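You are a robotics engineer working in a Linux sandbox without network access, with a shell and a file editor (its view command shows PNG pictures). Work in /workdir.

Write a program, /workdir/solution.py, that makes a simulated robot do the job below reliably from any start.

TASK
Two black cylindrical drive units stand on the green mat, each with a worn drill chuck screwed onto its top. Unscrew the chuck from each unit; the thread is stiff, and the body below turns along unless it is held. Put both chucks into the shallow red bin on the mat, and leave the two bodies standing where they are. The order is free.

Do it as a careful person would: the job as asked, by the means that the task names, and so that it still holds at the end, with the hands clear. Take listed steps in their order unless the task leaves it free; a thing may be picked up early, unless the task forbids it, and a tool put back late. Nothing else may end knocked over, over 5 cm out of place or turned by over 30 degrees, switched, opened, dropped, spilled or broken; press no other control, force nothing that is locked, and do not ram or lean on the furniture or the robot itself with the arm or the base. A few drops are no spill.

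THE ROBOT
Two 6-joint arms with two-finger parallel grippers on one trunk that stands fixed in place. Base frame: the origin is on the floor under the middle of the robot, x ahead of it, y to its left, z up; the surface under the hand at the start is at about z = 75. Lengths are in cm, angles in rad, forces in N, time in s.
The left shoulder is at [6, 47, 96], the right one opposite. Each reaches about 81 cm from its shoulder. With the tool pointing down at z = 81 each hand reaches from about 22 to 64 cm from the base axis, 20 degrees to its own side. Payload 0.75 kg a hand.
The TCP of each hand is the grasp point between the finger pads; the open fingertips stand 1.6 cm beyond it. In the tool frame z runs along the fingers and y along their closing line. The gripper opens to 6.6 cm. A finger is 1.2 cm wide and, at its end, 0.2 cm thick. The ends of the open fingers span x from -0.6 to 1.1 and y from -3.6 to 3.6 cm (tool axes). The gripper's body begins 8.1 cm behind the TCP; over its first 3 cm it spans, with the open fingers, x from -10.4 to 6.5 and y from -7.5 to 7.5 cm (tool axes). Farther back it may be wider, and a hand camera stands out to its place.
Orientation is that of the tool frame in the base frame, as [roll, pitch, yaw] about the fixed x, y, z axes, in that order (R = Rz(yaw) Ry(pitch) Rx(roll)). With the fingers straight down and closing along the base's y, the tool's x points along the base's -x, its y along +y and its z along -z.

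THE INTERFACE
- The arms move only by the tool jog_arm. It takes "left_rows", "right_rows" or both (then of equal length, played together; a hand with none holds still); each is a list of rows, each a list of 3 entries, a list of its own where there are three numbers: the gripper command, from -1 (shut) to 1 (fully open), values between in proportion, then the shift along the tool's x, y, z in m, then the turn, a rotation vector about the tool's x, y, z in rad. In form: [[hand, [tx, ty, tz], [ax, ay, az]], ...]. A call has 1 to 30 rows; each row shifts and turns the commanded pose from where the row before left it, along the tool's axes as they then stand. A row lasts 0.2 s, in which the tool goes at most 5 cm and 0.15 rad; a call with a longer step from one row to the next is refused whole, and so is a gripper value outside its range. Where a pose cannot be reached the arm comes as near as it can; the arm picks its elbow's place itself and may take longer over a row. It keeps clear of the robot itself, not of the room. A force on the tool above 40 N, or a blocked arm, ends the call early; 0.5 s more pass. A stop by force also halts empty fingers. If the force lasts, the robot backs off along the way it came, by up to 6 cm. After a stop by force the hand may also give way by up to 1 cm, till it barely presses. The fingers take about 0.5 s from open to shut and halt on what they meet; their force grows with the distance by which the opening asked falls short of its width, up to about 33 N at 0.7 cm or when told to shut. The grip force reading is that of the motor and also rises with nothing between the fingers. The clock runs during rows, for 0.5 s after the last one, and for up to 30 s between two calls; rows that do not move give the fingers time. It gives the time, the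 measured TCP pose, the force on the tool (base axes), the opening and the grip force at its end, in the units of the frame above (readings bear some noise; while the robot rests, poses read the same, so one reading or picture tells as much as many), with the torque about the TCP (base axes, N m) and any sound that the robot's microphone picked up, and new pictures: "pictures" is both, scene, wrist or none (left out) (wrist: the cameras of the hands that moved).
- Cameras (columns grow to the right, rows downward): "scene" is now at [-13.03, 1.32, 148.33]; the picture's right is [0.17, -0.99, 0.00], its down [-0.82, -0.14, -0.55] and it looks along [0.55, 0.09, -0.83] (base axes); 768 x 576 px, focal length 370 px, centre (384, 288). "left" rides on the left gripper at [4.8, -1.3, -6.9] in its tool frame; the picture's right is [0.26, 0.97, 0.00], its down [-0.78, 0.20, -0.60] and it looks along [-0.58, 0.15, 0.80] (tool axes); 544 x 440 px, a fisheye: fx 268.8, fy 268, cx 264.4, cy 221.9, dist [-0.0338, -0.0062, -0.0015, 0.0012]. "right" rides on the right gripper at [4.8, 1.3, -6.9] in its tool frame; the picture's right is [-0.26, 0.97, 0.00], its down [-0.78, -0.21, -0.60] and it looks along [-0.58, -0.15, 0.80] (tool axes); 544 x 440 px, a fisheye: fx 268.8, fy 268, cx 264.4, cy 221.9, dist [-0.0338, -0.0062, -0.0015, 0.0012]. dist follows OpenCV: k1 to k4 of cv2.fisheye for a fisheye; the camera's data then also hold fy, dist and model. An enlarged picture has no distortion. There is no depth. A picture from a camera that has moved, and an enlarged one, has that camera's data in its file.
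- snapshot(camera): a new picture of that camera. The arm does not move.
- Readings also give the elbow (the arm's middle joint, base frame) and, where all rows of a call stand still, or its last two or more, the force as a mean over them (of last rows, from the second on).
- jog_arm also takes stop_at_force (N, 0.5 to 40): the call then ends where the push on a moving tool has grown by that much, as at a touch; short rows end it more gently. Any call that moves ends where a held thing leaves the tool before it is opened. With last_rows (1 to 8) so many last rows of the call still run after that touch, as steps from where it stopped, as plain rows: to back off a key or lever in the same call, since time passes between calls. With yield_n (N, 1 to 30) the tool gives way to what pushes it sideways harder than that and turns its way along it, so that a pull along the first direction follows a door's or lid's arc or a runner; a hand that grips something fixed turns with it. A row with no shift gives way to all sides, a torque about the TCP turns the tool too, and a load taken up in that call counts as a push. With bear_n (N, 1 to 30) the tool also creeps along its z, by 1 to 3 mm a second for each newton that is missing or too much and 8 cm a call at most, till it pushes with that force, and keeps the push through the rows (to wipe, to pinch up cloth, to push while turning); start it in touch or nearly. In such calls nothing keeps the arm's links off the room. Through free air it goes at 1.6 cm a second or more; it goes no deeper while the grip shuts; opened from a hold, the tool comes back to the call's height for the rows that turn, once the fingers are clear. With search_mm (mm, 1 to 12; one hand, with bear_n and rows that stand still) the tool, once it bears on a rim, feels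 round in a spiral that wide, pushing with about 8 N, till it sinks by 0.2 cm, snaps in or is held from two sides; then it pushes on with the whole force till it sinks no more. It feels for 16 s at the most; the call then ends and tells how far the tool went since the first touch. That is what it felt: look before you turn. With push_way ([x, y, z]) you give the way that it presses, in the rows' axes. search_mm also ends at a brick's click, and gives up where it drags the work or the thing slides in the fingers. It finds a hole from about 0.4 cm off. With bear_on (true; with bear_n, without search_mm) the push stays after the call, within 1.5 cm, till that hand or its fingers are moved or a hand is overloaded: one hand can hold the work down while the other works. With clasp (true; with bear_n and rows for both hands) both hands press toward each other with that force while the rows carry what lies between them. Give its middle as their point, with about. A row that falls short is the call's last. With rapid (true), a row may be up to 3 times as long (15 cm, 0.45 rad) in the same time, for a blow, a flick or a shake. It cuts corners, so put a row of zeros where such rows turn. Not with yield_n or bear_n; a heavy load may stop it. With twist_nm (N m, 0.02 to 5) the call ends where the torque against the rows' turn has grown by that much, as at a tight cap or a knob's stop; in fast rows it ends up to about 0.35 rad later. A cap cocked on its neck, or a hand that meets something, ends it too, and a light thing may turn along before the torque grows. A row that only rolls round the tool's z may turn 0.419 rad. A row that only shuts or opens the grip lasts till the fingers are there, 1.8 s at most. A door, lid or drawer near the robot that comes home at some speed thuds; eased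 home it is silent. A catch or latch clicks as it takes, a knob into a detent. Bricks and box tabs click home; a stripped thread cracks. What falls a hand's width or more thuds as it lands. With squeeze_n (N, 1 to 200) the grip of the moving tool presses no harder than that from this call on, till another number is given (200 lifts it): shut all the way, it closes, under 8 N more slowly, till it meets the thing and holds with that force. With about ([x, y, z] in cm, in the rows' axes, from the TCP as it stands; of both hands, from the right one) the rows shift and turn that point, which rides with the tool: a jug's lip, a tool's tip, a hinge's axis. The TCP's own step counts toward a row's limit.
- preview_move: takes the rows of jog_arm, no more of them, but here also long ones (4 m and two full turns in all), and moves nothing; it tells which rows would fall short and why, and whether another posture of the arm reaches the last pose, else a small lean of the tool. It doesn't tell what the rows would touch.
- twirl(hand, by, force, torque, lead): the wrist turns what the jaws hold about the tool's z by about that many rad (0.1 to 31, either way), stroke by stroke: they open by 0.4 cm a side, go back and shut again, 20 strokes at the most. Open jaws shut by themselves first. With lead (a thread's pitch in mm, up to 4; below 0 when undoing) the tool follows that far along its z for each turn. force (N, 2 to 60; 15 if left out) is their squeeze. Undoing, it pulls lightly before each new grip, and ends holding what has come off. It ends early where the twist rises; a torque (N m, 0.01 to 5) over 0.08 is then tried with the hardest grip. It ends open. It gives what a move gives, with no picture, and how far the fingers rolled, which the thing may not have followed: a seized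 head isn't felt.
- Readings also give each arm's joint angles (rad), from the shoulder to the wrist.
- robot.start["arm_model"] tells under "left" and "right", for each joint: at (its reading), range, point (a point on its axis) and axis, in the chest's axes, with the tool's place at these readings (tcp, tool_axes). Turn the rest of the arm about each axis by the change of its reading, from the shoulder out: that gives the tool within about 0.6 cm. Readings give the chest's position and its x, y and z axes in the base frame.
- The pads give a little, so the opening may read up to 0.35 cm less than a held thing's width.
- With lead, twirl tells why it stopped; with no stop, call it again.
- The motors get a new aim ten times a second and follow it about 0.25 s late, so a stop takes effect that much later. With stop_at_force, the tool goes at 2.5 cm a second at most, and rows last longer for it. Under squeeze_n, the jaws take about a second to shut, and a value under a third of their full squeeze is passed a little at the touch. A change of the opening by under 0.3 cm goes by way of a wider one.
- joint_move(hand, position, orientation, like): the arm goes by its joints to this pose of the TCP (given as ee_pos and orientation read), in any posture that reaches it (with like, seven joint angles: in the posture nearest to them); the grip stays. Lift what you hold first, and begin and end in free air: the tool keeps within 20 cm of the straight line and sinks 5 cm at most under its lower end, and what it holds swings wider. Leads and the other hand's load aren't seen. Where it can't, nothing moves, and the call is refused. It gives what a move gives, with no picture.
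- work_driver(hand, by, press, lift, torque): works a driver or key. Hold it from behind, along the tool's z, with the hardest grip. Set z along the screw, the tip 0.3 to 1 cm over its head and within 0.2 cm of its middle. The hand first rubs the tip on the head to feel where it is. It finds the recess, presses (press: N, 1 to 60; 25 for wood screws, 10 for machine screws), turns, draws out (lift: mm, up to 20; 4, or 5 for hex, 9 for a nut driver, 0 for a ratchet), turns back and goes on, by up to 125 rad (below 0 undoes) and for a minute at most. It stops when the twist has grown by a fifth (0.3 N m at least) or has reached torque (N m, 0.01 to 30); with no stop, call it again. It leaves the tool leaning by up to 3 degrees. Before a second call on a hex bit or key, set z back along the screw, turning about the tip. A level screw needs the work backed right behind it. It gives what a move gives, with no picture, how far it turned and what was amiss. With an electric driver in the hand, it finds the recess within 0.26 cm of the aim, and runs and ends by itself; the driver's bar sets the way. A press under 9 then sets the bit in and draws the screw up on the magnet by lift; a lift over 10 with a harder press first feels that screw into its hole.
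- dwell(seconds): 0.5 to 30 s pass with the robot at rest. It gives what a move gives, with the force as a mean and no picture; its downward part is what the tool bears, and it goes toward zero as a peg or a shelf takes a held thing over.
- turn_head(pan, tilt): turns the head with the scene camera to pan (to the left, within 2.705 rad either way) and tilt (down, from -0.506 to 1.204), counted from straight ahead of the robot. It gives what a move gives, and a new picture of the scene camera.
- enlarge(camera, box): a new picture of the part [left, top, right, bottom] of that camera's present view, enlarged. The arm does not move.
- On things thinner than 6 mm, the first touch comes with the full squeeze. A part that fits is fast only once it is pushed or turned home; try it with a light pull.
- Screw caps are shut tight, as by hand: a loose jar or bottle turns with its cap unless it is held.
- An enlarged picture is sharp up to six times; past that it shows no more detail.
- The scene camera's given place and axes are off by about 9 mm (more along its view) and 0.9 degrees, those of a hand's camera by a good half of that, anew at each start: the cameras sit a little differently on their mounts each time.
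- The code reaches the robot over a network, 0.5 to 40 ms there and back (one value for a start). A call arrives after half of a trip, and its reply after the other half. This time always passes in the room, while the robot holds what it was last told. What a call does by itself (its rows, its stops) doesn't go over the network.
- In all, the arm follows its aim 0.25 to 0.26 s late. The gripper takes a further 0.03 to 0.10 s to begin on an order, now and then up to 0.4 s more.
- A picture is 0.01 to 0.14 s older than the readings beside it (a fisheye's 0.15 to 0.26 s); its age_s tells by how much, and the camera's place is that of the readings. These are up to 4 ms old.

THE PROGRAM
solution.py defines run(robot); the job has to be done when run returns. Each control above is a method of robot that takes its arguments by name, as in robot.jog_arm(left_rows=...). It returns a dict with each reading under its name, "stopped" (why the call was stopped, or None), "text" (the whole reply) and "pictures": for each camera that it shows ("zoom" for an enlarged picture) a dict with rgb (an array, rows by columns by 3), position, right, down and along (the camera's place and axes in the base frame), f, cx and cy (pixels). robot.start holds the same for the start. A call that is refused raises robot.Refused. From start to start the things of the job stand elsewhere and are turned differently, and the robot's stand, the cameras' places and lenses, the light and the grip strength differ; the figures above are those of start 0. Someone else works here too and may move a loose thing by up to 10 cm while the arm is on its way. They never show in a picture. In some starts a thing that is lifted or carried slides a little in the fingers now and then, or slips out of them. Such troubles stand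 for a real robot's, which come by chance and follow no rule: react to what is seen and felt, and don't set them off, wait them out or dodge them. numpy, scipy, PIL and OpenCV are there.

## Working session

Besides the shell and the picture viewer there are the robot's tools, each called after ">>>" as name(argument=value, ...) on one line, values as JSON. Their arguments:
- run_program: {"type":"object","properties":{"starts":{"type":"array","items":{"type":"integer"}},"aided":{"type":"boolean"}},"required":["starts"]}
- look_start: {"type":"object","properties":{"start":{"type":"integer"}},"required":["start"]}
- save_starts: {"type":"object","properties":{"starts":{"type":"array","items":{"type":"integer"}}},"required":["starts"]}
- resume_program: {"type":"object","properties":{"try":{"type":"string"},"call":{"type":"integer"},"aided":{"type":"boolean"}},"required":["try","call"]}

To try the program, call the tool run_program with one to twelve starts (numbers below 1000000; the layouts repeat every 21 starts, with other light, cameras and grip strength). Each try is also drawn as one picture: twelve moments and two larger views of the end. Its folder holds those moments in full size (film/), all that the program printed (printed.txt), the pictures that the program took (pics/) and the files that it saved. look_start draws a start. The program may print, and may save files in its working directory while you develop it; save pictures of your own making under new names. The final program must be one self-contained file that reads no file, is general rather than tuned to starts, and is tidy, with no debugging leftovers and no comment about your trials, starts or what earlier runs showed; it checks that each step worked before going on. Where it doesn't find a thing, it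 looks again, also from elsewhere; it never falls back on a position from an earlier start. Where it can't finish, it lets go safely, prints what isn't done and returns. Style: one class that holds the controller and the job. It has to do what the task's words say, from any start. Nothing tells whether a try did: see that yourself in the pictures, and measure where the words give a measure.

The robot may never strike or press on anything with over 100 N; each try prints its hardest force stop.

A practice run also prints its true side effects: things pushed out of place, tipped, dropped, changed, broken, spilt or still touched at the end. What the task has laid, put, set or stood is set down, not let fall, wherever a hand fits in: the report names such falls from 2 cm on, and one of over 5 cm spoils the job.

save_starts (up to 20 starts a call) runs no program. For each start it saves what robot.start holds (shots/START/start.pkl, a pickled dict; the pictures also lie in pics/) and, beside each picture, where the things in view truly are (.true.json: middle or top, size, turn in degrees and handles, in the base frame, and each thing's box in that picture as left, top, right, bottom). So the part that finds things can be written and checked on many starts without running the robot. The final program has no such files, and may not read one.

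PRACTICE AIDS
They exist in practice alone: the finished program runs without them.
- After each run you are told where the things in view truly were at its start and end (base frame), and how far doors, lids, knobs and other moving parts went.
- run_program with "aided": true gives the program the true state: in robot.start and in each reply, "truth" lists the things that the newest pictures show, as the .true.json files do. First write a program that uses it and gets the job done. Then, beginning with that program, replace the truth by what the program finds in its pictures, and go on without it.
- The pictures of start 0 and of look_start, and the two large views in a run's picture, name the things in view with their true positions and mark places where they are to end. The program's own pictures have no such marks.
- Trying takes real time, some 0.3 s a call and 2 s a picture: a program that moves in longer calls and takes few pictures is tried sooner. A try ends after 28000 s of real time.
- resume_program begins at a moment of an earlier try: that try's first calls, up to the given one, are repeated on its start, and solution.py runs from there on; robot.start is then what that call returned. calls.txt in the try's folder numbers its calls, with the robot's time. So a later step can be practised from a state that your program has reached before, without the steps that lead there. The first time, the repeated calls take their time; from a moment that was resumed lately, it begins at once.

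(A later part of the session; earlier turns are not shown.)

```bash
cd /workdir; cat src/c_plan.py
```

```text
# ---------------------------------------------------------------- planning

# An open hand as balls in the tool frame: the fingers' outer edges, rail, camera, bracket and wrist.
BALLS = np.array([(x, side * y, z, r) for x, y, z, r in (
    (.5, 3.4, 1.1, .5), (.9, 4.3, -1.3, .7), (1.4, 5.2, -3.6, .9), (2.1, 5.4, -5.2, 1.1),
    (0, 5.5, -8.4, 2.7), (0, 2., -8.8, 3.3), (5.3, 1.4, -7.6, 1.2)) for side in (1, -1)]
    + [(-5, 0, -10.7, 2.), (-8.7, 0, -11, 3.), (0, 0, -14, 3.8)])
RADII = np.r_[BALLS[:, 3], 4.5, 4.5, 4.5]

# Grips: pitch of the hand, and height of its TCP over the foot.
HOLD_GRIP = np.radians(24), 4.
TURN_GRIP = np.radians(18), 10.5
HIGH_GRIP = np.radians(25), 8.6
UNIT_GRIPS = {HOLD_GRIP: 0, (np.radians(43), 3.9): 0, HIGH_GRIP: 8}         # for sliding, with their costs
BODY_GRIPS = {HOLD_GRIP: 0, (np.radians(43), 3.9): 0, (np.radians(58), 3.9): 1}
LOOSE_GRIPS = [(np.radians(pitch), 2.4) for pitch in (40, 55, 70, 85)]
RELEASE = .6                        # how far the jaws open in the bin
APART = np.radians(110)             # least angle between the two hands on one unit
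HEADINGS = {hand: side * np.radians(np.arange(-30, 106, 5)) for hand, side in SIDE.items()}
CELL = 1.5
STEPS = [(i, j) for i in (-1, 0, 1) for j in (-1, 0, 1) if i or j]
EFFORT = 10.                        # cost of one more grasp, in the units of penalty()


def grasp_pose(foot, axis, heading, grip, back=0.):
    """The hand round a part, or drawn back from it and a little upward."""
    R = leaning(axis) @ pointing(heading, grip[0])
    return foot + (grip[1] + back ** 2 / 50) * axis - back * R[:, 2] - .3 * R[:, 0], R


def overhead(scene, p):
    """The point above p, or as near as the shelf allows, where a hand is well above everything."""
    return np.minimum(p * [1, 1, 0] + (MAT + 21) * UP, [scene['shelf'] - 8, np.inf, np.inf])


def way_in(scene, foot, heading, grip):
    """Poses that lead from a high lookout to the grasp, sinking before they go on.  foot may be many."""
    high = overhead(scene, foot - 14 * about_z(heading)[:, 0])
    near = [grasp_pose(foot, UP, heading, grip, back) for back in (9, 4.5, 0)]
    return [(high + (near[0][0] - high) * [s ** 1.5, s ** 1.5, s],
             pointing(heading, (1 - s) * np.radians(55) + s * grip[0])) for s in (0, .35, .7)] + near


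def arm_balls(shoulder, p, R):
    """Centres of the balls of hand and forearm, and how far the joints are from awkward angles."""
    wrist = p - HAND * R[..., 2]
    reach, out = norm(wrist - shoulder)[..., None], unit(wrist - shoulder)
    along = (reach ** 2 + UPPER_ARM ** 2 - FOREARM ** 2) / (2 * reach)
    rise = np.sqrt((UPPER_ARM ** 2 - along ** 2).clip(0)) * unit(UP - out * out[..., 2:])
    elbow = shoulder + along * out + rise
    forearm = unit(wrist - elbow)
    bend = np.arccos((forearm * R[..., 2]).sum(-1).clip(-1, 1))
    centres = np.concatenate([p[..., None, :] + BALLS[:, :3] @ R.swapaxes(-1, -2),
                              wrist[..., None, :] - [[0], [7], [14]] * forearm[..., None, :]], -2)
    return centres, np.minimum.reduce([58.2 - reach[..., 0], reach[..., 0] - 22, elbow[..., 2] - shoulder[2] - 5,
                                       15 * (bend - .2), 15 * (1.7 - bend)])


def from_part(points, part):
    d = points - part['foot']
    d[..., 2] -= d[..., 2].clip(0, part['shape'][-1][0] - 1.6)
    return norm(d) - 2.6


def from_shelf(scene, points):
    return np.hypot((scene['shelf'] - points[..., 0]).clip(0), (SHELF[0] - points[..., 2]).clip(0))


def gaps(scene, points, parts):
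    """How far each point is from the bin, the shelf and these standing parts."""
    d = np.abs((points - scene['bin']['at'] - BIN_HALF * UP) @ about_z(scene['bin']['yaw'])) - BIN_HALF
    return np.minimum.reduce([norm(d.clip(0)), from_shelf(scene, points)] + [from_part(points, part) for part in parts])


def room(scene, hand, poses, parts):
    """The least clearance of the arm in these poses, whose positions may each be many.  Leeway adds to it."""
    p, R = (np.array(column) for column in zip(*poses))
    centres, slack = arm_balls(scene['shoulder'][hand], np.moveaxis(p, 0, -2), R)
    gap = (gaps(scene, centres, parts) - RADII).min((-2, -1))
    return np.minimum(gap + scene['leeway'] / 2, slack.min(-1) + scene['leeway'])


def standing_room(scene, feet, parts):
    """Clearance of a part that stands at each of these feet."""
    return np.minimum(gaps(scene, feet + UP, parts) - 3.2, scene['mat'](feet) - 3.2)


def penalty(clearance):
    return np.where(clearance > .4, 5 * (2.6 - clearance).clip(0) ** 2, np.inf)


def entering(scene, hand, headings, grip, feet, parts):
    """Cost of the way in from each heading, higher where such a grasp has failed."""
    cost = penalty(np.array([room(scene, hand, way_in(scene, feet, heading, grip), parts) for heading in headings]))
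    for who, heading, foot in scene['failed']:
        if who == hand:
            cost += 1.5 * EFFORT * np.multiply.outer(np.abs(headings - heading) < .1, norm(feet - foot) < 2.5)
    return cost


def slides(scene, part, parts, targets):
    """For each target the cheapest way to slide a part there: cost, hand, grip, heading and route."""
    foot = part['foot']
    grid = lattice(*(at + CELL * np.arange((low - at) // CELL, (high - at) // CELL + 2)
                     for at, low, high in zip(foot, np.minimum(foot, [38, -40, 0])[:2], np.maximum(foot, [76, 40, 0]))))
    start, *ends = (np.unravel_index(norm(grid - at).argmin(), grid.shape[:2]) for at in (foot, *targets))

    def onward(cost, toll):
        padded = np.pad(cost, 1, constant_values=np.inf)
        return np.array([padded[1 + i:, 1 + j:][:len(cost), :len(cost[0])] + np.hypot(i, j) * toll for i, j in STEPS])

    floor = standing_room(scene, grid, parts)
    no_passage = np.where(floor > .4, 0, np.inf)        # a route may still begin or end at such a place
    best = [(np.inf,)] * len(targets)
    for hand in SIDE:
        headings = HEADINGS[hand][::2]
        for grip, extra in (UNIT_GRIPS if part['shape'] is UNIT else BODY_GRIPS).items():
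            for heading, first in zip(headings, entering(scene, hand, headings, grip, foot, parts)):
                if np.isinf(first):
                    continue
                arm = room(scene, hand, [grasp_pose(grid, UP, heading, grip)], parts)
                toll = .3 + .15 * penalty(np.minimum(floor.clip(.5), arm))
                cost = np.full(toll.shape, np.inf)
                cost[start] = EFFORT + extra + first
                while ((step := onward(cost, toll)).min(0) + no_passage < cost - 1e-6).any():
                    cost = np.minimum(cost, step.min(0) + no_passage)
                total = np.minimum(cost, step.min(0))[tuple(np.transpose(ends))]
                within = np.flatnonzero(total < [plan[0] for plan in best])
                leaving = penalty(room(scene, hand, way_in(scene, targets[within], heading, grip), parts))
                for k, last in zip(within, leaving):
                    if total[k] + last < best[k][0]:
                        at, route = ends[k], [targets[k]]
                        while at != start:
                            i, j = STEPS[step[:, at[0], at[1]].argmin()]
                            at = at[0] + i, at[1] + j
                            route.insert(0, grid[at])
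                        best[k] = total[k] + last, hand, grip, heading, np.array(route)
    return best


def setups(scene, feet, parts):
    """For each foot the cheapest way to hold and turn: cost, holder, its heading, the turner's two headings.

    The first foot is where the unit stands, which is worth some leeway.
    """
    scene = dict(scene, leeway=scene['leeway'] + .7 * (np.arange(len(feet)) == 0))
    best, least = [(np.inf,)] * len(feet), np.full(len(feet), np.inf)
    for holder, turner in OTHER.items():
        far = norm((scene['bin']['at'] - scene['shoulder'][turner])[:2])
        if far > 71:
            continue
        holds, turns = HEADINGS[holder][15:], HEADINGS[turner][12:]
        hold = entering(scene, holder, holds, HOLD_GRIP, feet, parts)
        enter = entering(scene, turner, turns, TURN_GRIP, feet, parts)
        sweep = np.array([room(scene, turner, [grasp_pose(feet, UP, heading, TURN_GRIP)], parts) for heading in turns])
        for wide in range(len(turns)):
            for narrow in range(max(wide - 9, 0), wide - 2):
                spare = np.abs(holds - turns[narrow]) - APART
                crowding = np.where(spare > -1e-6, 60 * (.35 - spare).clip(0) ** 2, np.inf)
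                total = 2 * (hold + crowding[:, None] + enter[wide]
                             + penalty(sweep[narrow:wide + 1].min(0)) + 40 / (wide - narrow) + max(far - 62, 0))
                for k in np.flatnonzero(total.min(0) < least):
                    least[k] = total[:, k].min()
                    best[k] = least[k], holder, holds[total[:, k].argmin()], (turns[wide], turns[narrow])
    return best


def costs(plans):
    return np.array([plan[0] for plan in plans])


def swept(scene, foot, slide, setup):
    """Centres and radii of the balls that fill the room which a slide and a setup take."""
    poses, balls = [], [np.c_[[foot + 2 * UP], [3.2]]]
    if len(slide) > 1:
        _, hand, grip, heading, route = slide
        poses += [(hand, pose) for at in route[[0, -1]] for pose in way_in(scene, at, heading, grip)]
        poses += [(hand, grasp_pose(at, UP, heading, grip)) for at in route]
        balls.append(np.c_[route + 2 * UP, np.full(len(route), 3.2)])
    if len(setup) > 1:
        _, holder, heading, turns = setup
        poses += [(holder, pose) for pose in way_in(scene, foot, heading, HOLD_GRIP)]
        poses += [(OTHER[holder], pose) for pose in way_in(scene, foot, turns[0], TURN_GRIP)]
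        poses += [(OTHER[holder], grasp_pose(foot, UP, at, TURN_GRIP)) for at in np.linspace(*turns, 5)]
    return np.vstack(balls + [np.c_[arm_balls(scene['shoulder'][hand], *pose)[0], RADII] for hand, pose in poses])


def way_home(scene, part, places, parts=()):
    """Cost of sliding a part's body home from each of these places."""
    away = costs(slides(scene, dict(part, foot=part['home'], shape=BODY), parts, places))
    return np.where(norm(places - part['home']) < NEAR, 0, away)


def parking(scene, part, other):
    """Free places, and the cost of sliding a part to each."""
    places = lattice(np.arange(40, 73, 3.), np.arange(-39, 40, 3.)).reshape(-1, 3)
    places = np.vstack([part['home'], places[standing_room(scene, places, [other]) > 3]])
    return places, costs(slides(scene, part, [other], places))


def errand(scene, part, other):
    """The cheapest slides after which a unit can be unscrewed, or a body is home: cost and (part, target)s."""
    def options(parts):
        there = [(0,) if norm(spot - part['foot']) == 0 else plan
                 for spot, plan in zip(spots, slides(scene, part, parts, spots))]
        work = setups(scene, spots, parts) if part['shape'] is UNIT else [(0,)]
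        taken = np.r_[0, np.where(standing_room(scene, spots, parts)[1:] > 1, 0, np.inf)]
        return costs(there) + costs(work) + back + taken, there, work

    spots = part['home'][None]
    if part['shape'] is UNIT:
        spots = lattice(np.arange(40, 62, CELL), np.arange(-12, 13, CELL)).reshape(-1, 3)
        spots = np.vstack([part['foot'], spots[standing_room(scene, spots, []) > 1.8]])
    back = way_home(scene, part, spots).clip(max=300)
    total = options([other])[0]
    best = total.min() + way_home(scene, other, other['foot'][None])[0].clip(max=300), total.argmin(), []
    parks, aside = parking(scene, other, part)
    aside += way_home(scene, other, parks)
    parks, aside = parks[aside < best[0]], aside[aside < best[0]]
    total, there, work = options([])
    for k in np.argsort(total):
        if total[k] + aside.min(initial=np.inf) < best[0]:
            balls = swept(scene, spots[k], there[k], work[k])
            clearance = (from_part(balls[:, None, :3], dict(other, foot=parks)) - balls[:, 3:]).min(0)
            cost = total[k] + aside + penalty(clearance - 1)
            if cost.min() < best[0]:
                best = cost.min(), k, [(other, parks[cost.argmin()])]
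    cost, k, moves = best
    return cost, moves + [(part, spots[k])] * bool(norm(spots[k] - part['foot']))


def handover(scene, part, other):
    """Like errand, for a part that no single slide takes far enough: a slide to where another grip can go on."""
    places, cost = parking(scene, part, other)
    onward = way_home(scene, part, places, [other]) if part['shape'] is BODY else 2 * norm(places - [48, 0, MAT])
    cost = np.where(norm(places - part['foot']) > 4, cost + onward, np.inf)
    return cost.min(), [(part, places[cost.argmin()])]


def next_errand(scene, parts, due, planner):
    """Of the parts that are due, the one to see to first, and the slides to that end."""
    plans = []
    for part, other in (parts, parts[::-1]):
        if due(part):
            cost, moves = planner(scene, part, other)
            if part['shape'] is BODY and due(other):
                cost += min(errand(scene, other, dict(part, foot=part['home']))[0], 300)
            plans.append((cost, part, moves))
    return min(plans, key=lambda plan: plan[0])


def pickup(scene, chuck, parts):
    """The cheapest way to take up a loose chuck: cost, hand, heading and grip."""
    skews = np.radians(np.arange(0, 360, 10))
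    headings = (heading_of(chuck['along']) + skews + np.pi) % (2 * np.pi) - np.pi
    askew = 0 if chuck['along'][2] > .7 else np.where(np.abs(np.sin(skews)) < .55, 80 * np.sin(skews) ** 2, np.inf)
    plans = []
    for nudge in (0, 1.5, 3):
        tray = dict(scene['bin'], at=scene['bin']['at'] + nudge * unit(scene['bin']['at'] - chuck['foot']))
        for hand in SIDE:
            far = max(norm((tray['at'] - SHOULDER[hand])[:2]) - 62, 0) ** 2
            for grip in LOOSE_GRIPS:
                cost = entering(dict(scene, bin=tray, leeway=nudge / 3), hand, headings, grip, chuck['foot'], parts)
                cost += askew + far + 15 * nudge
                plans.append((cost.min(), hand, headings[cost.argmin()], grip))
    return min(plans)


def bin_places(scene):
    """Places on the bin's floor, each with its cost."""
    tray = scene['bin']
    return [(tray['at'] + about_z(tray['yaw']) @ [along, 0, BIN_FLOOR], 2 * (5.5 - abs(along)))
            for along in (-5.5, -4, -2, 2, 4, 5.5)]


def mat_places(scene, parts):
    """Free places on the mat, each with its cost."""
    places = lattice(np.arange(40, 57, 8.), np.arange(-36, 37, 12.)).reshape(-1, 3)
    return [(place, 0) for place in places[standing_room(scene, places, parts) > 4]]


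def delivery(scene, hand, q, offset, parts, balls, places):
    """The cheapest way to take a chuck from these joint angles to one of these places: cost and poses."""
    def crowding(poses):
        p, R = (np.array(column) for column in zip(*poses))
        centres = np.concatenate([arm_balls(SHOULDER[hand], p, R)[0], (p + .7 * R[..., 0])[:, None]], 1) - offset
        centres[:, :8] -= np.sign(BALLS[:8, 1:2]) * R[:, None, :, 1] * (1 - RELEASE) * 1.65
        local = (centres - tray['at']) @ about_z(tray['yaw'])
        d = np.abs(local[..., :2]) - BIN_HALF[:2] + .3
        walls = np.hypot(norm(d.clip(0)) + d.max(-1).clip(max=0), (local[..., 2] - 2 * BIN_HALF[2]).clip(0)) - .3
        taken = norm(local[..., None, :] - scene['contents'][::4]).min(-1, initial=99)
        arm = (norm(centres[..., None, :] - balls[:, :3]) - balls[:, 3]).min(-1, initial=99) - .5
        gap = np.minimum.reduce([walls, taken, arm, from_shelf(scene, centres)]
                                + [from_part(centres, part) for part in parts])
        return 8 * max(2 - (gap - np.r_[RADII, 2.6]).min(), 0) ** 2

    tray, start, options = scene['bin'], forward(hand, q), []
    for place, cost in places:
        for heading in heading_of(place - SHOULDER[hand]) + np.radians(np.arange(-75, 76, 15)):
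            for pitch in np.radians([45, 60, 75]):
                down = place + offset + about_z(heading) @ [-.3, 0, 3.6], pointing(heading, pitch)
                hover = down[0] + 8 * UP, down[1]
                options.append((cost + crowding(through([hover, down], 3)), hover, down))
    best = np.inf, None
    for cost, hover, down in sorted(options, key=lambda option: option[0]):
        cost += .1 * norm(hover[0] - start[0]) + 2 * norm(turn_vector(start[1].T @ hover[1]))
        for rise in (2, 7):
            if cost + rise < best[0]:
                height = np.clip(start[0][2], hover[0][2], MAT + 21) + rise
                over = [(np.r_[p[:2], max(p[2], height)], R) for p, R in (start, hover)]
                poses = through([start, *over, hover, down], 3, .15)
                bad = strain(joint_path(hand, poses, q)) - max(strain(q[None]), 0)
                if bad < .1:
                    total = cost + rise + 100 * max(bad + .05, 0) + crowding(poses[5:-3] or poses)
                    best = min(best, (total, [*over, hover, down]), key=lambda plan: plan[0])
    return best
```

```bash
cd /workdir; ls runs/042_start223/pics | grep png | sort -n | awk -F_ '$1>=255 && $1<=325' | tr '\n' ' '; cat > dev/sheet223.py <<'E'
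import cv2, numpy as np, glob, os, sys
d, lo, hi, out = sys.argv[1], int(sys.argv[2]), int(sys.argv[3]), sys.argv[4]
fs = sorted([f for f in glob.glob(d + '/pics/*.png') if lo <= int(os.path.basename(f).split('_')[0]) <= hi], key=lambda f: int(os.path.basename(f).split('_')[0]))
ims = []
for f in fs:
    im = cv2.resize(cv2.imread(f), (400, 324)); im = (255 * (im / 255.) ** .7).astype(np.uint8)
    cv2.putText(im, os.path.basename(f), (3, 16), 0, .55, (0, 255, 0), 1); ims.append(im)
while len(ims) % 4: ims.append(np.zeros_like(ims[0]))
cv2.imwrite(out, np.vstack([np.hstack(ims[i:i + 4]) for i in range(0, len(ims), 4)]))
E
python3 dev/sheet223.py runs/042_start223 279 319 pics/s223a.png
```

```text
258_right.png 277_scene.png 278_zoom.png 279_zoom.png 280_zoom.png 283_right.png 285_right.png 287_right.png 292_right.png 294_right.png 296_right.png 298_right.png 300_right.png 302_right.png 304_right.png 306_right.png 309_right.png 311_right.png 318_scene.png 319_zoom.png 320_zoom.png 321_zoom.png 322_zoom.png 323_zoom.png 324_zoom.png 325_zoom.png 
```

View /workdir/pics/s223a.png

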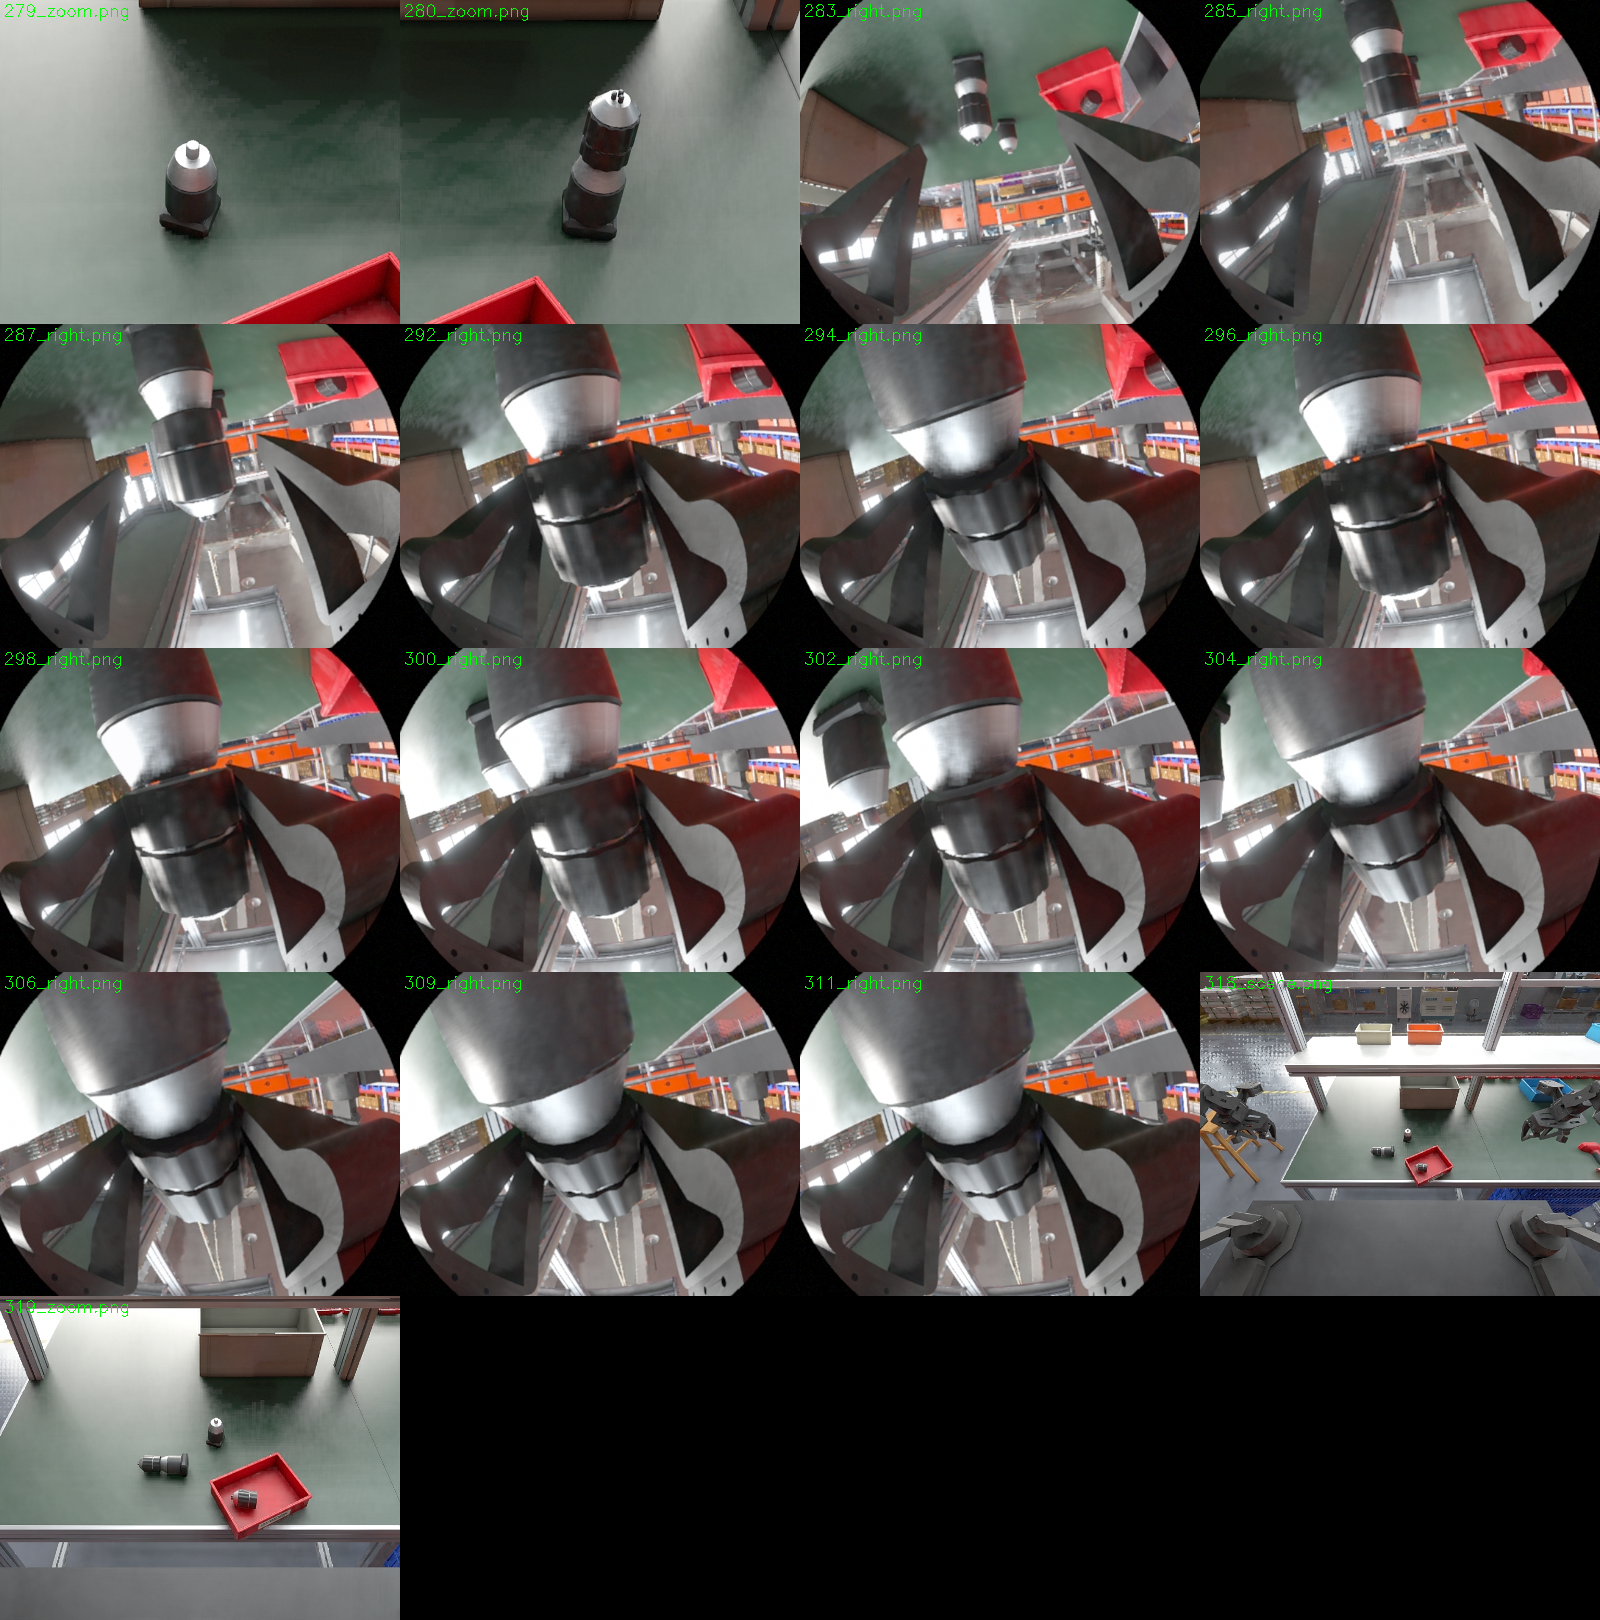

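```bash
cd /workdir; cat src/b_vis.py; cat runs/042_start223/pics/306_right.json
```

```text
# ---------------------------------------------------------------- pictures

def camera_axes(picture):
    return np.array([picture['right'], picture['down'], picture['along']])


def lens(picture, v):
    """Pixels of points given in the camera's frame."""
    if 'dist' not in picture:
        return [picture['cx'], picture['cy']] + picture['f'] * v[..., :2] / v[..., 2:]
    r = np.hypot(v[..., 0], v[..., 1]) + 1e-9
    t, k = np.arctan2(r, v[..., 2]), picture['dist']
    d = t * np.polyval([*k[::-1], 1], t * t) / r
    return np.stack([picture['cx'] + picture['f'] * d * v[..., 0], picture['cy'] + picture['fy'] * d * v[..., 1]], -1)


def project(picture, points):
    return lens(picture, (points - np.asarray(picture['position'])) @ camera_axes(picture).T)


def sample(image, at):
    flat = at.reshape(at.shape[0], -1, 2).astype(np.float32)
    return cv2.remap(image, flat, None, cv2.INTER_LINEAR).reshape(at.shape[:-1] + image.shape[2:])


def edge_maps(rgb, blur, hidden):
    """Direction of the edges, with and without sign, scaled by the strongest edge nearby."""
    image = cv2.GaussianBlur(np.log(rgb.astype(np.float32) + 15), (0, 0), blur)
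    gx, gy = cv2.Sobel(image, -1, 1, 0) * (blur / 8), cv2.Sobel(image, -1, 0, 1) * (blur / 8)
    xx, yy, xy = (gx * gx).mean(2), (gy * gy).mean(2), (gx * gy).mean(2)
    size = 2 * int(1.5 * blur + .5) + 1
    peak = cv2.dilate(xx + yy, np.ones((size, size), np.uint8)) + .03 ** 2
    maps = np.dstack([(xx - yy) / peak, 2 * xy / peak, gx.mean(2) / np.sqrt(peak), gy.mean(2) / np.sqrt(peak)])
    maps[hidden] = 0
    return maps.astype(np.float32)


def edge_match(maps, at, normal, polarity):
    m, nx, ny = sample(maps, at), normal[..., 0], normal[..., 1]
    plain = m[..., 0] * (nx * nx - ny * ny) + m[..., 1] * 2 * nx * ny
    signed = (m[..., 2] * nx + m[..., 3] * ny) * polarity
    return np.where(polarity == 0, plain, signed * np.abs(signed))


def fit(picture, place, outline, spread, blurs, tries=4000, seeds=40):
    """The parameters that lay a model's outline on the picture's edges, and how well it lies there.

    place(x, points) gives model points in the camera's frame for each row of x.  outline(x) gives
    the edge points, their tangents, the sign of each edge and some points that must look dark.
    """
    spread = np.asarray(spread, float)
    hidden = picture.get('hidden', np.zeros(picture['rgb'].shape[:2], bool))
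    shown = (~hidden).astype(np.float32)
    bright = np.clip((cv2.GaussianBlur(picture['rgb'].astype(np.float32).mean(2), (0, 0), 1.5) - 90) / 60, 0, 1) * shown
    x = np.random.default_rng(0).normal(size=(tries, len(spread))) * spread
    x[0] = 0
    points, tangents, polarity, dark = outline(x[0])

    def contour(x):
        at = lens(picture, place(x, points))
        way = unit(lens(picture, place(x, points + .05 * tangents)) - at)
        return at, way[..., ::-1] * [1, -1]

    def score(x):
        at, normal = contour(x)
        s = edge_match(maps, at, normal, polarity).mean(1) / np.maximum(sample(shown, at).mean(1), .7)
        if len(dark):
            s -= .6 * sample(bright, lens(picture, place(x, dark))).mean(1)
        return s - .005 * ((x / spread) ** 2).sum(1)

    for level, blur in enumerate(blurs):
        maps = edge_maps(picture['rgb'], blur, hidden)
        if level == 0:
            scores = np.concatenate([score(part) for part in np.array_split(x, 1 + tries // 1500)])
        x = x[np.argsort(-scores)[:600]]
        marks, keep = lens(picture, place(x, points[::10])), [0]
        for i in range(1, len(x)):
            if len(keep) < max(seeds >> level, 2) and np.abs(marks[keep] - marks[i]).mean((1, 2)).min() > .6 * blur:
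                keep.append(i)
        x = x[keep]
        if level:
            points, tangents, polarity, dark = outline(x[0])
        steps = np.linspace(-2.5, 2.5, 15) * blur
        for _ in range(4):
            at, normal = contour(x)
            across = normal[:, :, None]
            match = edge_match(maps, at[:, :, None] + steps[:, None] * across, across, polarity[:, None]).clip(0)
            pull = (match * np.exp(-.5 * (steps / (2.5 * blur)) ** 2)) ** 6
            miss = (pull * steps).sum(2) / (pull.sum(2) + 1e-12)
            weight = match.max(2) / (1 + (miss / blur) ** 2) / blur ** 2
            J = np.stack([((lens(picture, place(x + d, points)) - at) * normal).sum(2) * 100
                          for d in np.diag(spread) / 100], 2)
            JW = (J * weight[..., None]).transpose(0, 2, 1)
            x = x + spread * np.linalg.solve(JW @ J + np.eye(len(spread)),
                                             JW @ miss[..., None] - (x / spread)[..., None])[..., 0]
        scores = score(x)
    return x[np.argmax(scores)], scores.max()


# Edges of a finger, from its jaw's place: the back, the tip, the pad's long side and the window in the pad.
FINGER = np.array([[(1.56, 1.72, -1.9), (.86, .235, 1.6)], [(.86, -.05, 1.6), (-.08, -.05, 1.6)],
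                   [(-.08, -.05, 1.6), (-2.4, .58, -4.9)], [(.22, .13, -.3), (-1.58, .63, -5.4)],
                   [(-1.58, .63, -5.44), (1.8, .63, -5.45)], [(.28, .13, -.3), (1.11, .52, -4.25)]])


def fit_mount(picture, place, axes, width):
    """A hand camera's true place and axes in the tool frame, from the fingers that it sees, and their score."""
    edges = np.vstack([(FINGER + [0, width / 2, 0]) * [1, side, 1] for side in (1, -1)])
    points = np.linspace(edges[:, 0], edges[:, 1], 12)[1:-1].reshape(-1, 3)
    model = points, np.tile(unit(edges[:, 1] - edges[:, 0]), (10, 1)), np.zeros(len(points)), []
    x, score = fit(picture, lambda x, at: (at - place - x[:, None, :3]) @ (axes @ turn(x[:, 3:])).transpose(0, 2, 1),
                   lambda x: model, [.5] * 3 + [.006] * 3, (5, 3, 1.5, 1), tries=3000, seeds=32)
    return place + x[:3], axes @ turn(x[3:]), score


def finger_mask(picture, place, axes, width):
    """The pixels of a hand camera that show its own fingers or lie outside its round view."""
    height, length = picture['rgb'].shape[:2]
    mask = cv2.circle(np.ones((height, length), np.uint8), (length // 2, height // 2), 248, 0, -1)
    corners = np.array([(.9, .25, 1.65), (.9, -.1, 1.65), (-.1, -.1, 1.65), (-.1, .25, 1.65), (2.1, 2.9, -4.2),
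                        (3.1, 3.1, -5.4), (3.1, .6, -5.4), (-2.6, .6, -5.4), (-2.6, 3.1, -5.4),
                        (-2, .8, -7), (2.2, .8, -7)])
    for side in (1, -1):
        v = (corners + [0, width / 2, 0]) * [1, side, 1]
        edges = np.linspace(v[:, None], v[None], 5).reshape(-1, 3)
        cv2.fillConvexPoly(mask, cv2.convexHull(lens(picture, (edges - place) @ axes.T).astype(np.int32)), 1)
    return cv2.dilate(mask, np.ones((5, 5), np.uint8)) > 0


# Profiles of the parts: height, radius, and the edge that shows there going upward
# (1 dark to bright, -1 bright to dark, 0 either, None no edge).
BODY = [(1.8, 2.29, None), (5.05, 2.29, None), (5.15, 2.24, 1), (7.12, 1.58, 0), (7.13, .55, None), (8.2, .55, 0)]
CHUCK = [(7.21, 1.96, 0), (7.4, 2.07, None), (9.19, 2.08, 0), (11.75, 2.08, None), (11.83, 1.97, 0), (13., 1.03, 0)]
UNIT = BODY[:3] + [(7.12, 1.58, -1), (7.21, 1.96, -1), *CHUCK[1:4], (11.83, 1.97, 1), CHUCK[5]]


def solid_outline(shape, out, up):
    """The outline of a round part for an eye at (out, 0, up) in the part's own frame."""
    h, r = np.array([ring[:2] for ring in shape]).T
    edges = []
    for i in range(len(h) - 1):
        c = (r[i] + (r[i + 1] - r[i]) / (h[i + 1] - h[i]) * (up - h[i])) / out
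        if abs(c) < 1 and h[i + 1] - h[i] > .5:
            for a in (np.arccos(c), -np.arccos(c)):
                p, q = (np.array([r[k] * np.cos(a), r[k] * np.sin(a), h[k]]) for k in (i, i + 1))
                edges += [(at, unit(q - p), 0) for at in np.linspace(p, q, int((h[i + 1] - h[i]) * 3) + 3)[1:-1]]
    for z, radius, sign in shape:
        if sign is not None:
            edges += [([radius * np.cos(a), radius * np.sin(a), z], [-np.sin(a), np.cos(a), 0], sign)
                      for a in np.linspace(-np.pi, np.pi, int(radius * 16), endpoint=False)]
    points, tangents, polarity = (np.array(column) for column in zip(*edges))
    dark = np.array([[np.interp(z, h, r) * np.cos(a), np.interp(z, h, r) * np.sin(a), z]
                     for z in (2.5, 3.5, 4.5, 8, 10, 11) if h[0] < z < h[-1] for a in (-.9, -.45, 0, .45, .9)])

    def visible(at):
        way = at[:, None] + np.geomspace(.3, 14, 24)[:, None] * unit([out, 0, up] - at)[:, None]
        return (norm(way[..., :2]) > np.interp(way[..., 2], h, r, -1, -1) - .05).all(1)

    seen = visible(points)
    return points[seen], tangents[seen], polarity[seen], dark[visible(dark)]


def facing(foot, axis, eye):
    """A part's frame with x toward the eye, and how far out and up the eye is in it."""
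    up = ((eye - foot) * axis).sum(-1, keepdims=True)
    out = eye - foot - up * axis
    return np.stack([unit(out), np.cross(axis, unit(out)), axis], -2), norm(out), up[..., 0]


def fit_solid(picture, shape, foot, axis, spread, tilt, ways=np.eye(3), **options):
    """Foot, axis and score of a round part.

    It is expected within tilt of this axis, and within spread (cm) of this foot along three ways.
    """
    eye, axes = np.asarray(picture['position']), camera_axes(picture)
    middle = (shape[0][0] + shape[-1][0]) / 2
    across = facing(foot, axis, eye)[0][:2]

    def pose(x):
        tilted = unit(axis + x[..., 3:] @ across)
        return foot + x[..., :3] @ ways + middle * (axis - tilted), tilted

    def place(x, points):
        feet, tilted = pose(x)
        return points @ (facing(feet, tilted, eye)[0] @ axes.T) + ((feet - eye) @ axes.T)[:, None]

    scale = picture['f'] / norm(foot + middle * axis - eye)
    blurs = [max(size * scale, .9) for size in (.35, .2, .11, .06)]
    x, score = fit(picture, place, lambda x: solid_outline(shape, *facing(*pose(x), eye)[1:]),
                   np.r_[np.broadcast_to(spread, 3), tilt, tilt], blurs, **options)
    return *pose(x), score


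def fit_part(picture, part, foot, axis, spread, tilt, **options):
    """Like fit_solid.  A loose chuck's foot is on the mat under its middle, and it has an axis of its own."""
    if part['shape'] is not CHUCK:
        return fit_solid(picture, part['shape'], foot, axis, spread, tilt, **options)
    middle, height = (CHUCK[0][0] + CHUCK[-1][0]) / 2, 2.9 if part['along'][2] > .7 else 2.1
    dimmed = dict(picture, rgb=.6 * picture['rgb'])         # its sides shine when it lies
    expected = foot + height * UP - middle * part['along']
    at, along, score = fit_solid(dimmed, CHUCK, expected, part['along'], spread, .15, **options)
    return at + middle * along - height * UP, UP, score
{"position": [42.95, -5.26, 81.72], "right": [-0.96, 0.1147, 0.2557], "down": [0.2344, -0.1715, 0.9568], "along": [0.1536, 0.9785, 0.1378], "f": 268.8, "cx": 264.4, "cy": 221.9, "fy": 268.0, "dist": [-0.0338, -0.0062, -0.0015, 0.0012], "model": "fisheye", "age_s": 0.2}
```

```bash
cd /workdir; cat src/a_kin.py; ls dev; ls runs | awk -F_ '{print $1}' | uniq -c | tr '\n' ' '; df -h /workdir | tail -1
```

```text
"""Unscrew the chucks from two drive units, lay them in the red bin and leave the bodies in their places.

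Lengths are in cm, angles in rad.  The foot of a part is the point of its axis that would lie on the
mat if it were part of a standing unit.
"""
import cv2
import numpy as np
from scipy.optimize import minimize
from scipy.spatial.transform import Rotation

# ---------------------------------------------------------------- geometry

UP = np.array([0., 0., 1.])
MAT = 75.
NEAR = 1.5          # a body this near to where it stood is in its place


def norm(v):
    return np.sqrt(np.einsum('...i,...i', v, v))


def unit(v):
    return v / (norm(v)[..., None] + 1e-12)


def turn(vector):
    return Rotation.from_rotvec(vector).as_matrix()


def turn_vector(matrix):
    return Rotation.from_matrix(matrix).as_rotvec()


def about_y(a):
    c, s = np.cos(a), np.sin(a)
    return np.array([[c, 0, s], [0, 1., 0], [-s, 0, c]])


def about_z(a):
    c, s = np.cos(a), np.sin(a)
    return np.array([[c, -s, 0], [s, c, 0], [0, 0, 1.]])


def leaning(axis):
    """The shortest turn that takes the vertical to this axis."""
    return turn(unit(np.cross(UP, axis)) * np.arccos(np.clip(axis[2], -1, 1)))


def pointing(heading, pitch):
    """Tool axes with the fingers toward heading, pitched down, and a level closing line."""
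    return about_z(heading) @ about_y(np.pi / 2 + pitch)


def heading_of(v):
    return np.arctan2(v[1], v[0])


def through(stations, step=2., angle=.1):
    """Evenly spaced poses on the straight ways from one pose to the next, without the very first."""
    poses = []
    for (p, R), (P, Q) in zip(stations, stations[1:]):
        v = turn_vector(R.T @ Q)
        shares = np.linspace(0, 1, int(max(norm(P - p) / step, norm(v) / angle)) + 2)[1:, None]
        poses += zip(p + (P - p) * shares, R @ turn(v * shares))
    return poses


def shifted(poses, by):
    return [(p + by, R) for p, R in poses]


# ---------------------------------------------------------------- the arms

OTHER = {'left': 'right', 'right': 'left'}
SIDE = {'left': -1, 'right': 1}
SHOULDER = {'left': np.array([6., 47., 96.]), 'right': np.array([6., -47., 96.])}
JOINT_SIGN = {'left': np.array([-1., 1, 1, -1, 1, -1]), 'right': np.ones(6)}
UPPER_ARM, BEND, FOREARM, HAND = np.hypot(5.955, 30), np.arctan2(5.955, 30), 30., 19.97
JOINT_MIN = np.array([-3., -1.8, .04, -3., -1.8, -3.])
JOINT_MAX = np.array([3., 1.2, 3.05, 3., 2.15, 3.])
STIFFNESS = np.array([100., 155., 230., 23., 37., 12.])         # N m / rad
FRICTION_BACK = np.array([-.5, -3.9, -2.1, -.28, -.28, -.13])    # N m at which a joint starts to move
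FRICTION_ON = np.array([.5, 2.3, 2.1, .28, .28, .13])


def links(hand, q):
    """Elbow, wrist, TCP and tool axes at these joint angles."""
    waist = about_z(q[0])
    elbow = SHOULDER[hand] + (waist @ about_y(q[1] + BEND))[:, 2] * UPPER_ARM
    fore = waist @ about_y(q[1] + q[2])
    wrist = elbow + fore[:, 2] * FOREARM
    R = fore @ about_z(q[3]) @ about_y(q[4]) @ about_z(q[5])
    return elbow, wrist, wrist + HAND * R[:, 2], R


def forward(hand, q):
    return links(hand, q)[2:]


def jacobian(hand, q, link):
    """Metres per rad that the wrist (link 1) or the TCP (link 2) moves with each joint."""
    return np.array([links(hand, q + d)[link] - links(hand, q)[link] for d in np.eye(6) * 1e-5]) * 1e3


def postures(hand, p, R):
    """The joint angles of both wrist postures for a pose, whatever their limits."""
    w = p - HAND * R[:, 2] - SHOULDER[hand]
    c = (w @ w - UPPER_ARM ** 2 - FOREARM ** 2) / (2 * UPPER_ARM * FOREARM)
    if abs(c) > 1:
        return []
    bend, waist = np.arccos(c), heading_of(w)
    upper = np.arctan2(norm(w[:2]), w[2]) - np.arctan2(FOREARM * np.sin(bend), UPPER_ARM + FOREARM * c)
    M = (about_z(waist) @ about_y(upper + bend)).T @ R
    return [np.array([waist, upper - BEND, bend + BEND, np.arctan2(s * M[1, 2], s * M[0, 2]),
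                      s * np.arccos(np.clip(M[2, 2], -1, 1)), np.arctan2(s * M[2, 1], -s * M[2, 0])]) for s in (1, -1)]


def joint_path(hand, poses, q):
    """The joint angles that follow these poses on from q, or None if one is out of reach."""
    path = []
    for pose in poses:
        found = postures(hand, *pose)
        if not found:
            return None
        q = min(found, key=lambda option: np.abs(option - q).sum())
        path.append(q)


def raised(hand, p, R, height):
    """The pose so much higher to which the shoulder lifts the arm, without folding the elbow against its friction."""
    arm = p - HAND * R[:, 2] - SHOULDER[hand]
    return p - arm + unit(arm + height * UP) * (norm(arm) + .03 * height), R


def stretched(hand, p, R):
    return norm(p - HAND * R[:, 2] - SHOULDER[hand]) > .95 * (UPPER_ARM + FOREARM)


def strain(path):
    """Above zero where a joint path nears a limit, a straight elbow or a straight wrist."""
    if path is None:
        return np.inf
    return max((JOINT_MIN + .1 - path).max(), (path - JOINT_MAX + .03).max(), .85 - path[:, 2].min(),
               .28 - np.abs(path[:, 4]).min(), np.abs(np.diff(path, axis=0)).max(initial=0) - 1.)
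base.py
ctl.py
ctl2.py
e1.py
e10.py
e2.py
e3.py
e4.py
e5.py
e6.py
e7.py
e8.py
e9.py
final_036.py
final_041.py
grid.py
kin0.py
lay.py
lib.py
m.py
mk.sh
mounts.npy
par.sh
prof.py
sheet223.py
src_old
src_old2
src_old3
src_old4
src_old5
src_old6
src_old7
src_old8
stops.py
t_apart.py
t_bin6.py
t_bin7.py
t_carry.py
t_chuck.py
t_chuck2.py
t_chuck3.sh
t_chuck4.py
t_chuck5.py
t_deliv.py
t_deliv2.py
t_deliv3.py
t_finger.py
t_finger2.py
t_force.py
t_insp.py
t_lay.py
t_looks.py
t_lost.py
t_mc.py
t_mount.py
t_mount2.py
t_mount3.py
t_p3.py
t_plan.py
t_prof.py
t_pull.py
t_rows.py
t_scale.py
t_scores.py
t_scores2.py
t_side.py
t_side2.py
t_someone.py
t_spots.py
t_surv.py
t_unit.py
vis0.py
vis1.py
vis2.py
      1 004       1 005       1 006       1 007       2 008       1 009       1 010       1 011       1 012       1 013       1 014       1 015       1 016       1 017      12 018       1 019       2 020      12 021      12 022       1 023       6 024       6 025      10 026       5 027       1 028       1 029       1 030       1 031      12 032       1 033      12 034       2 035      12 036       1 037       1 038       2 039       2 040      12 041      12 042 /dev/vda        252G  7.3G   74G   9% /
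```

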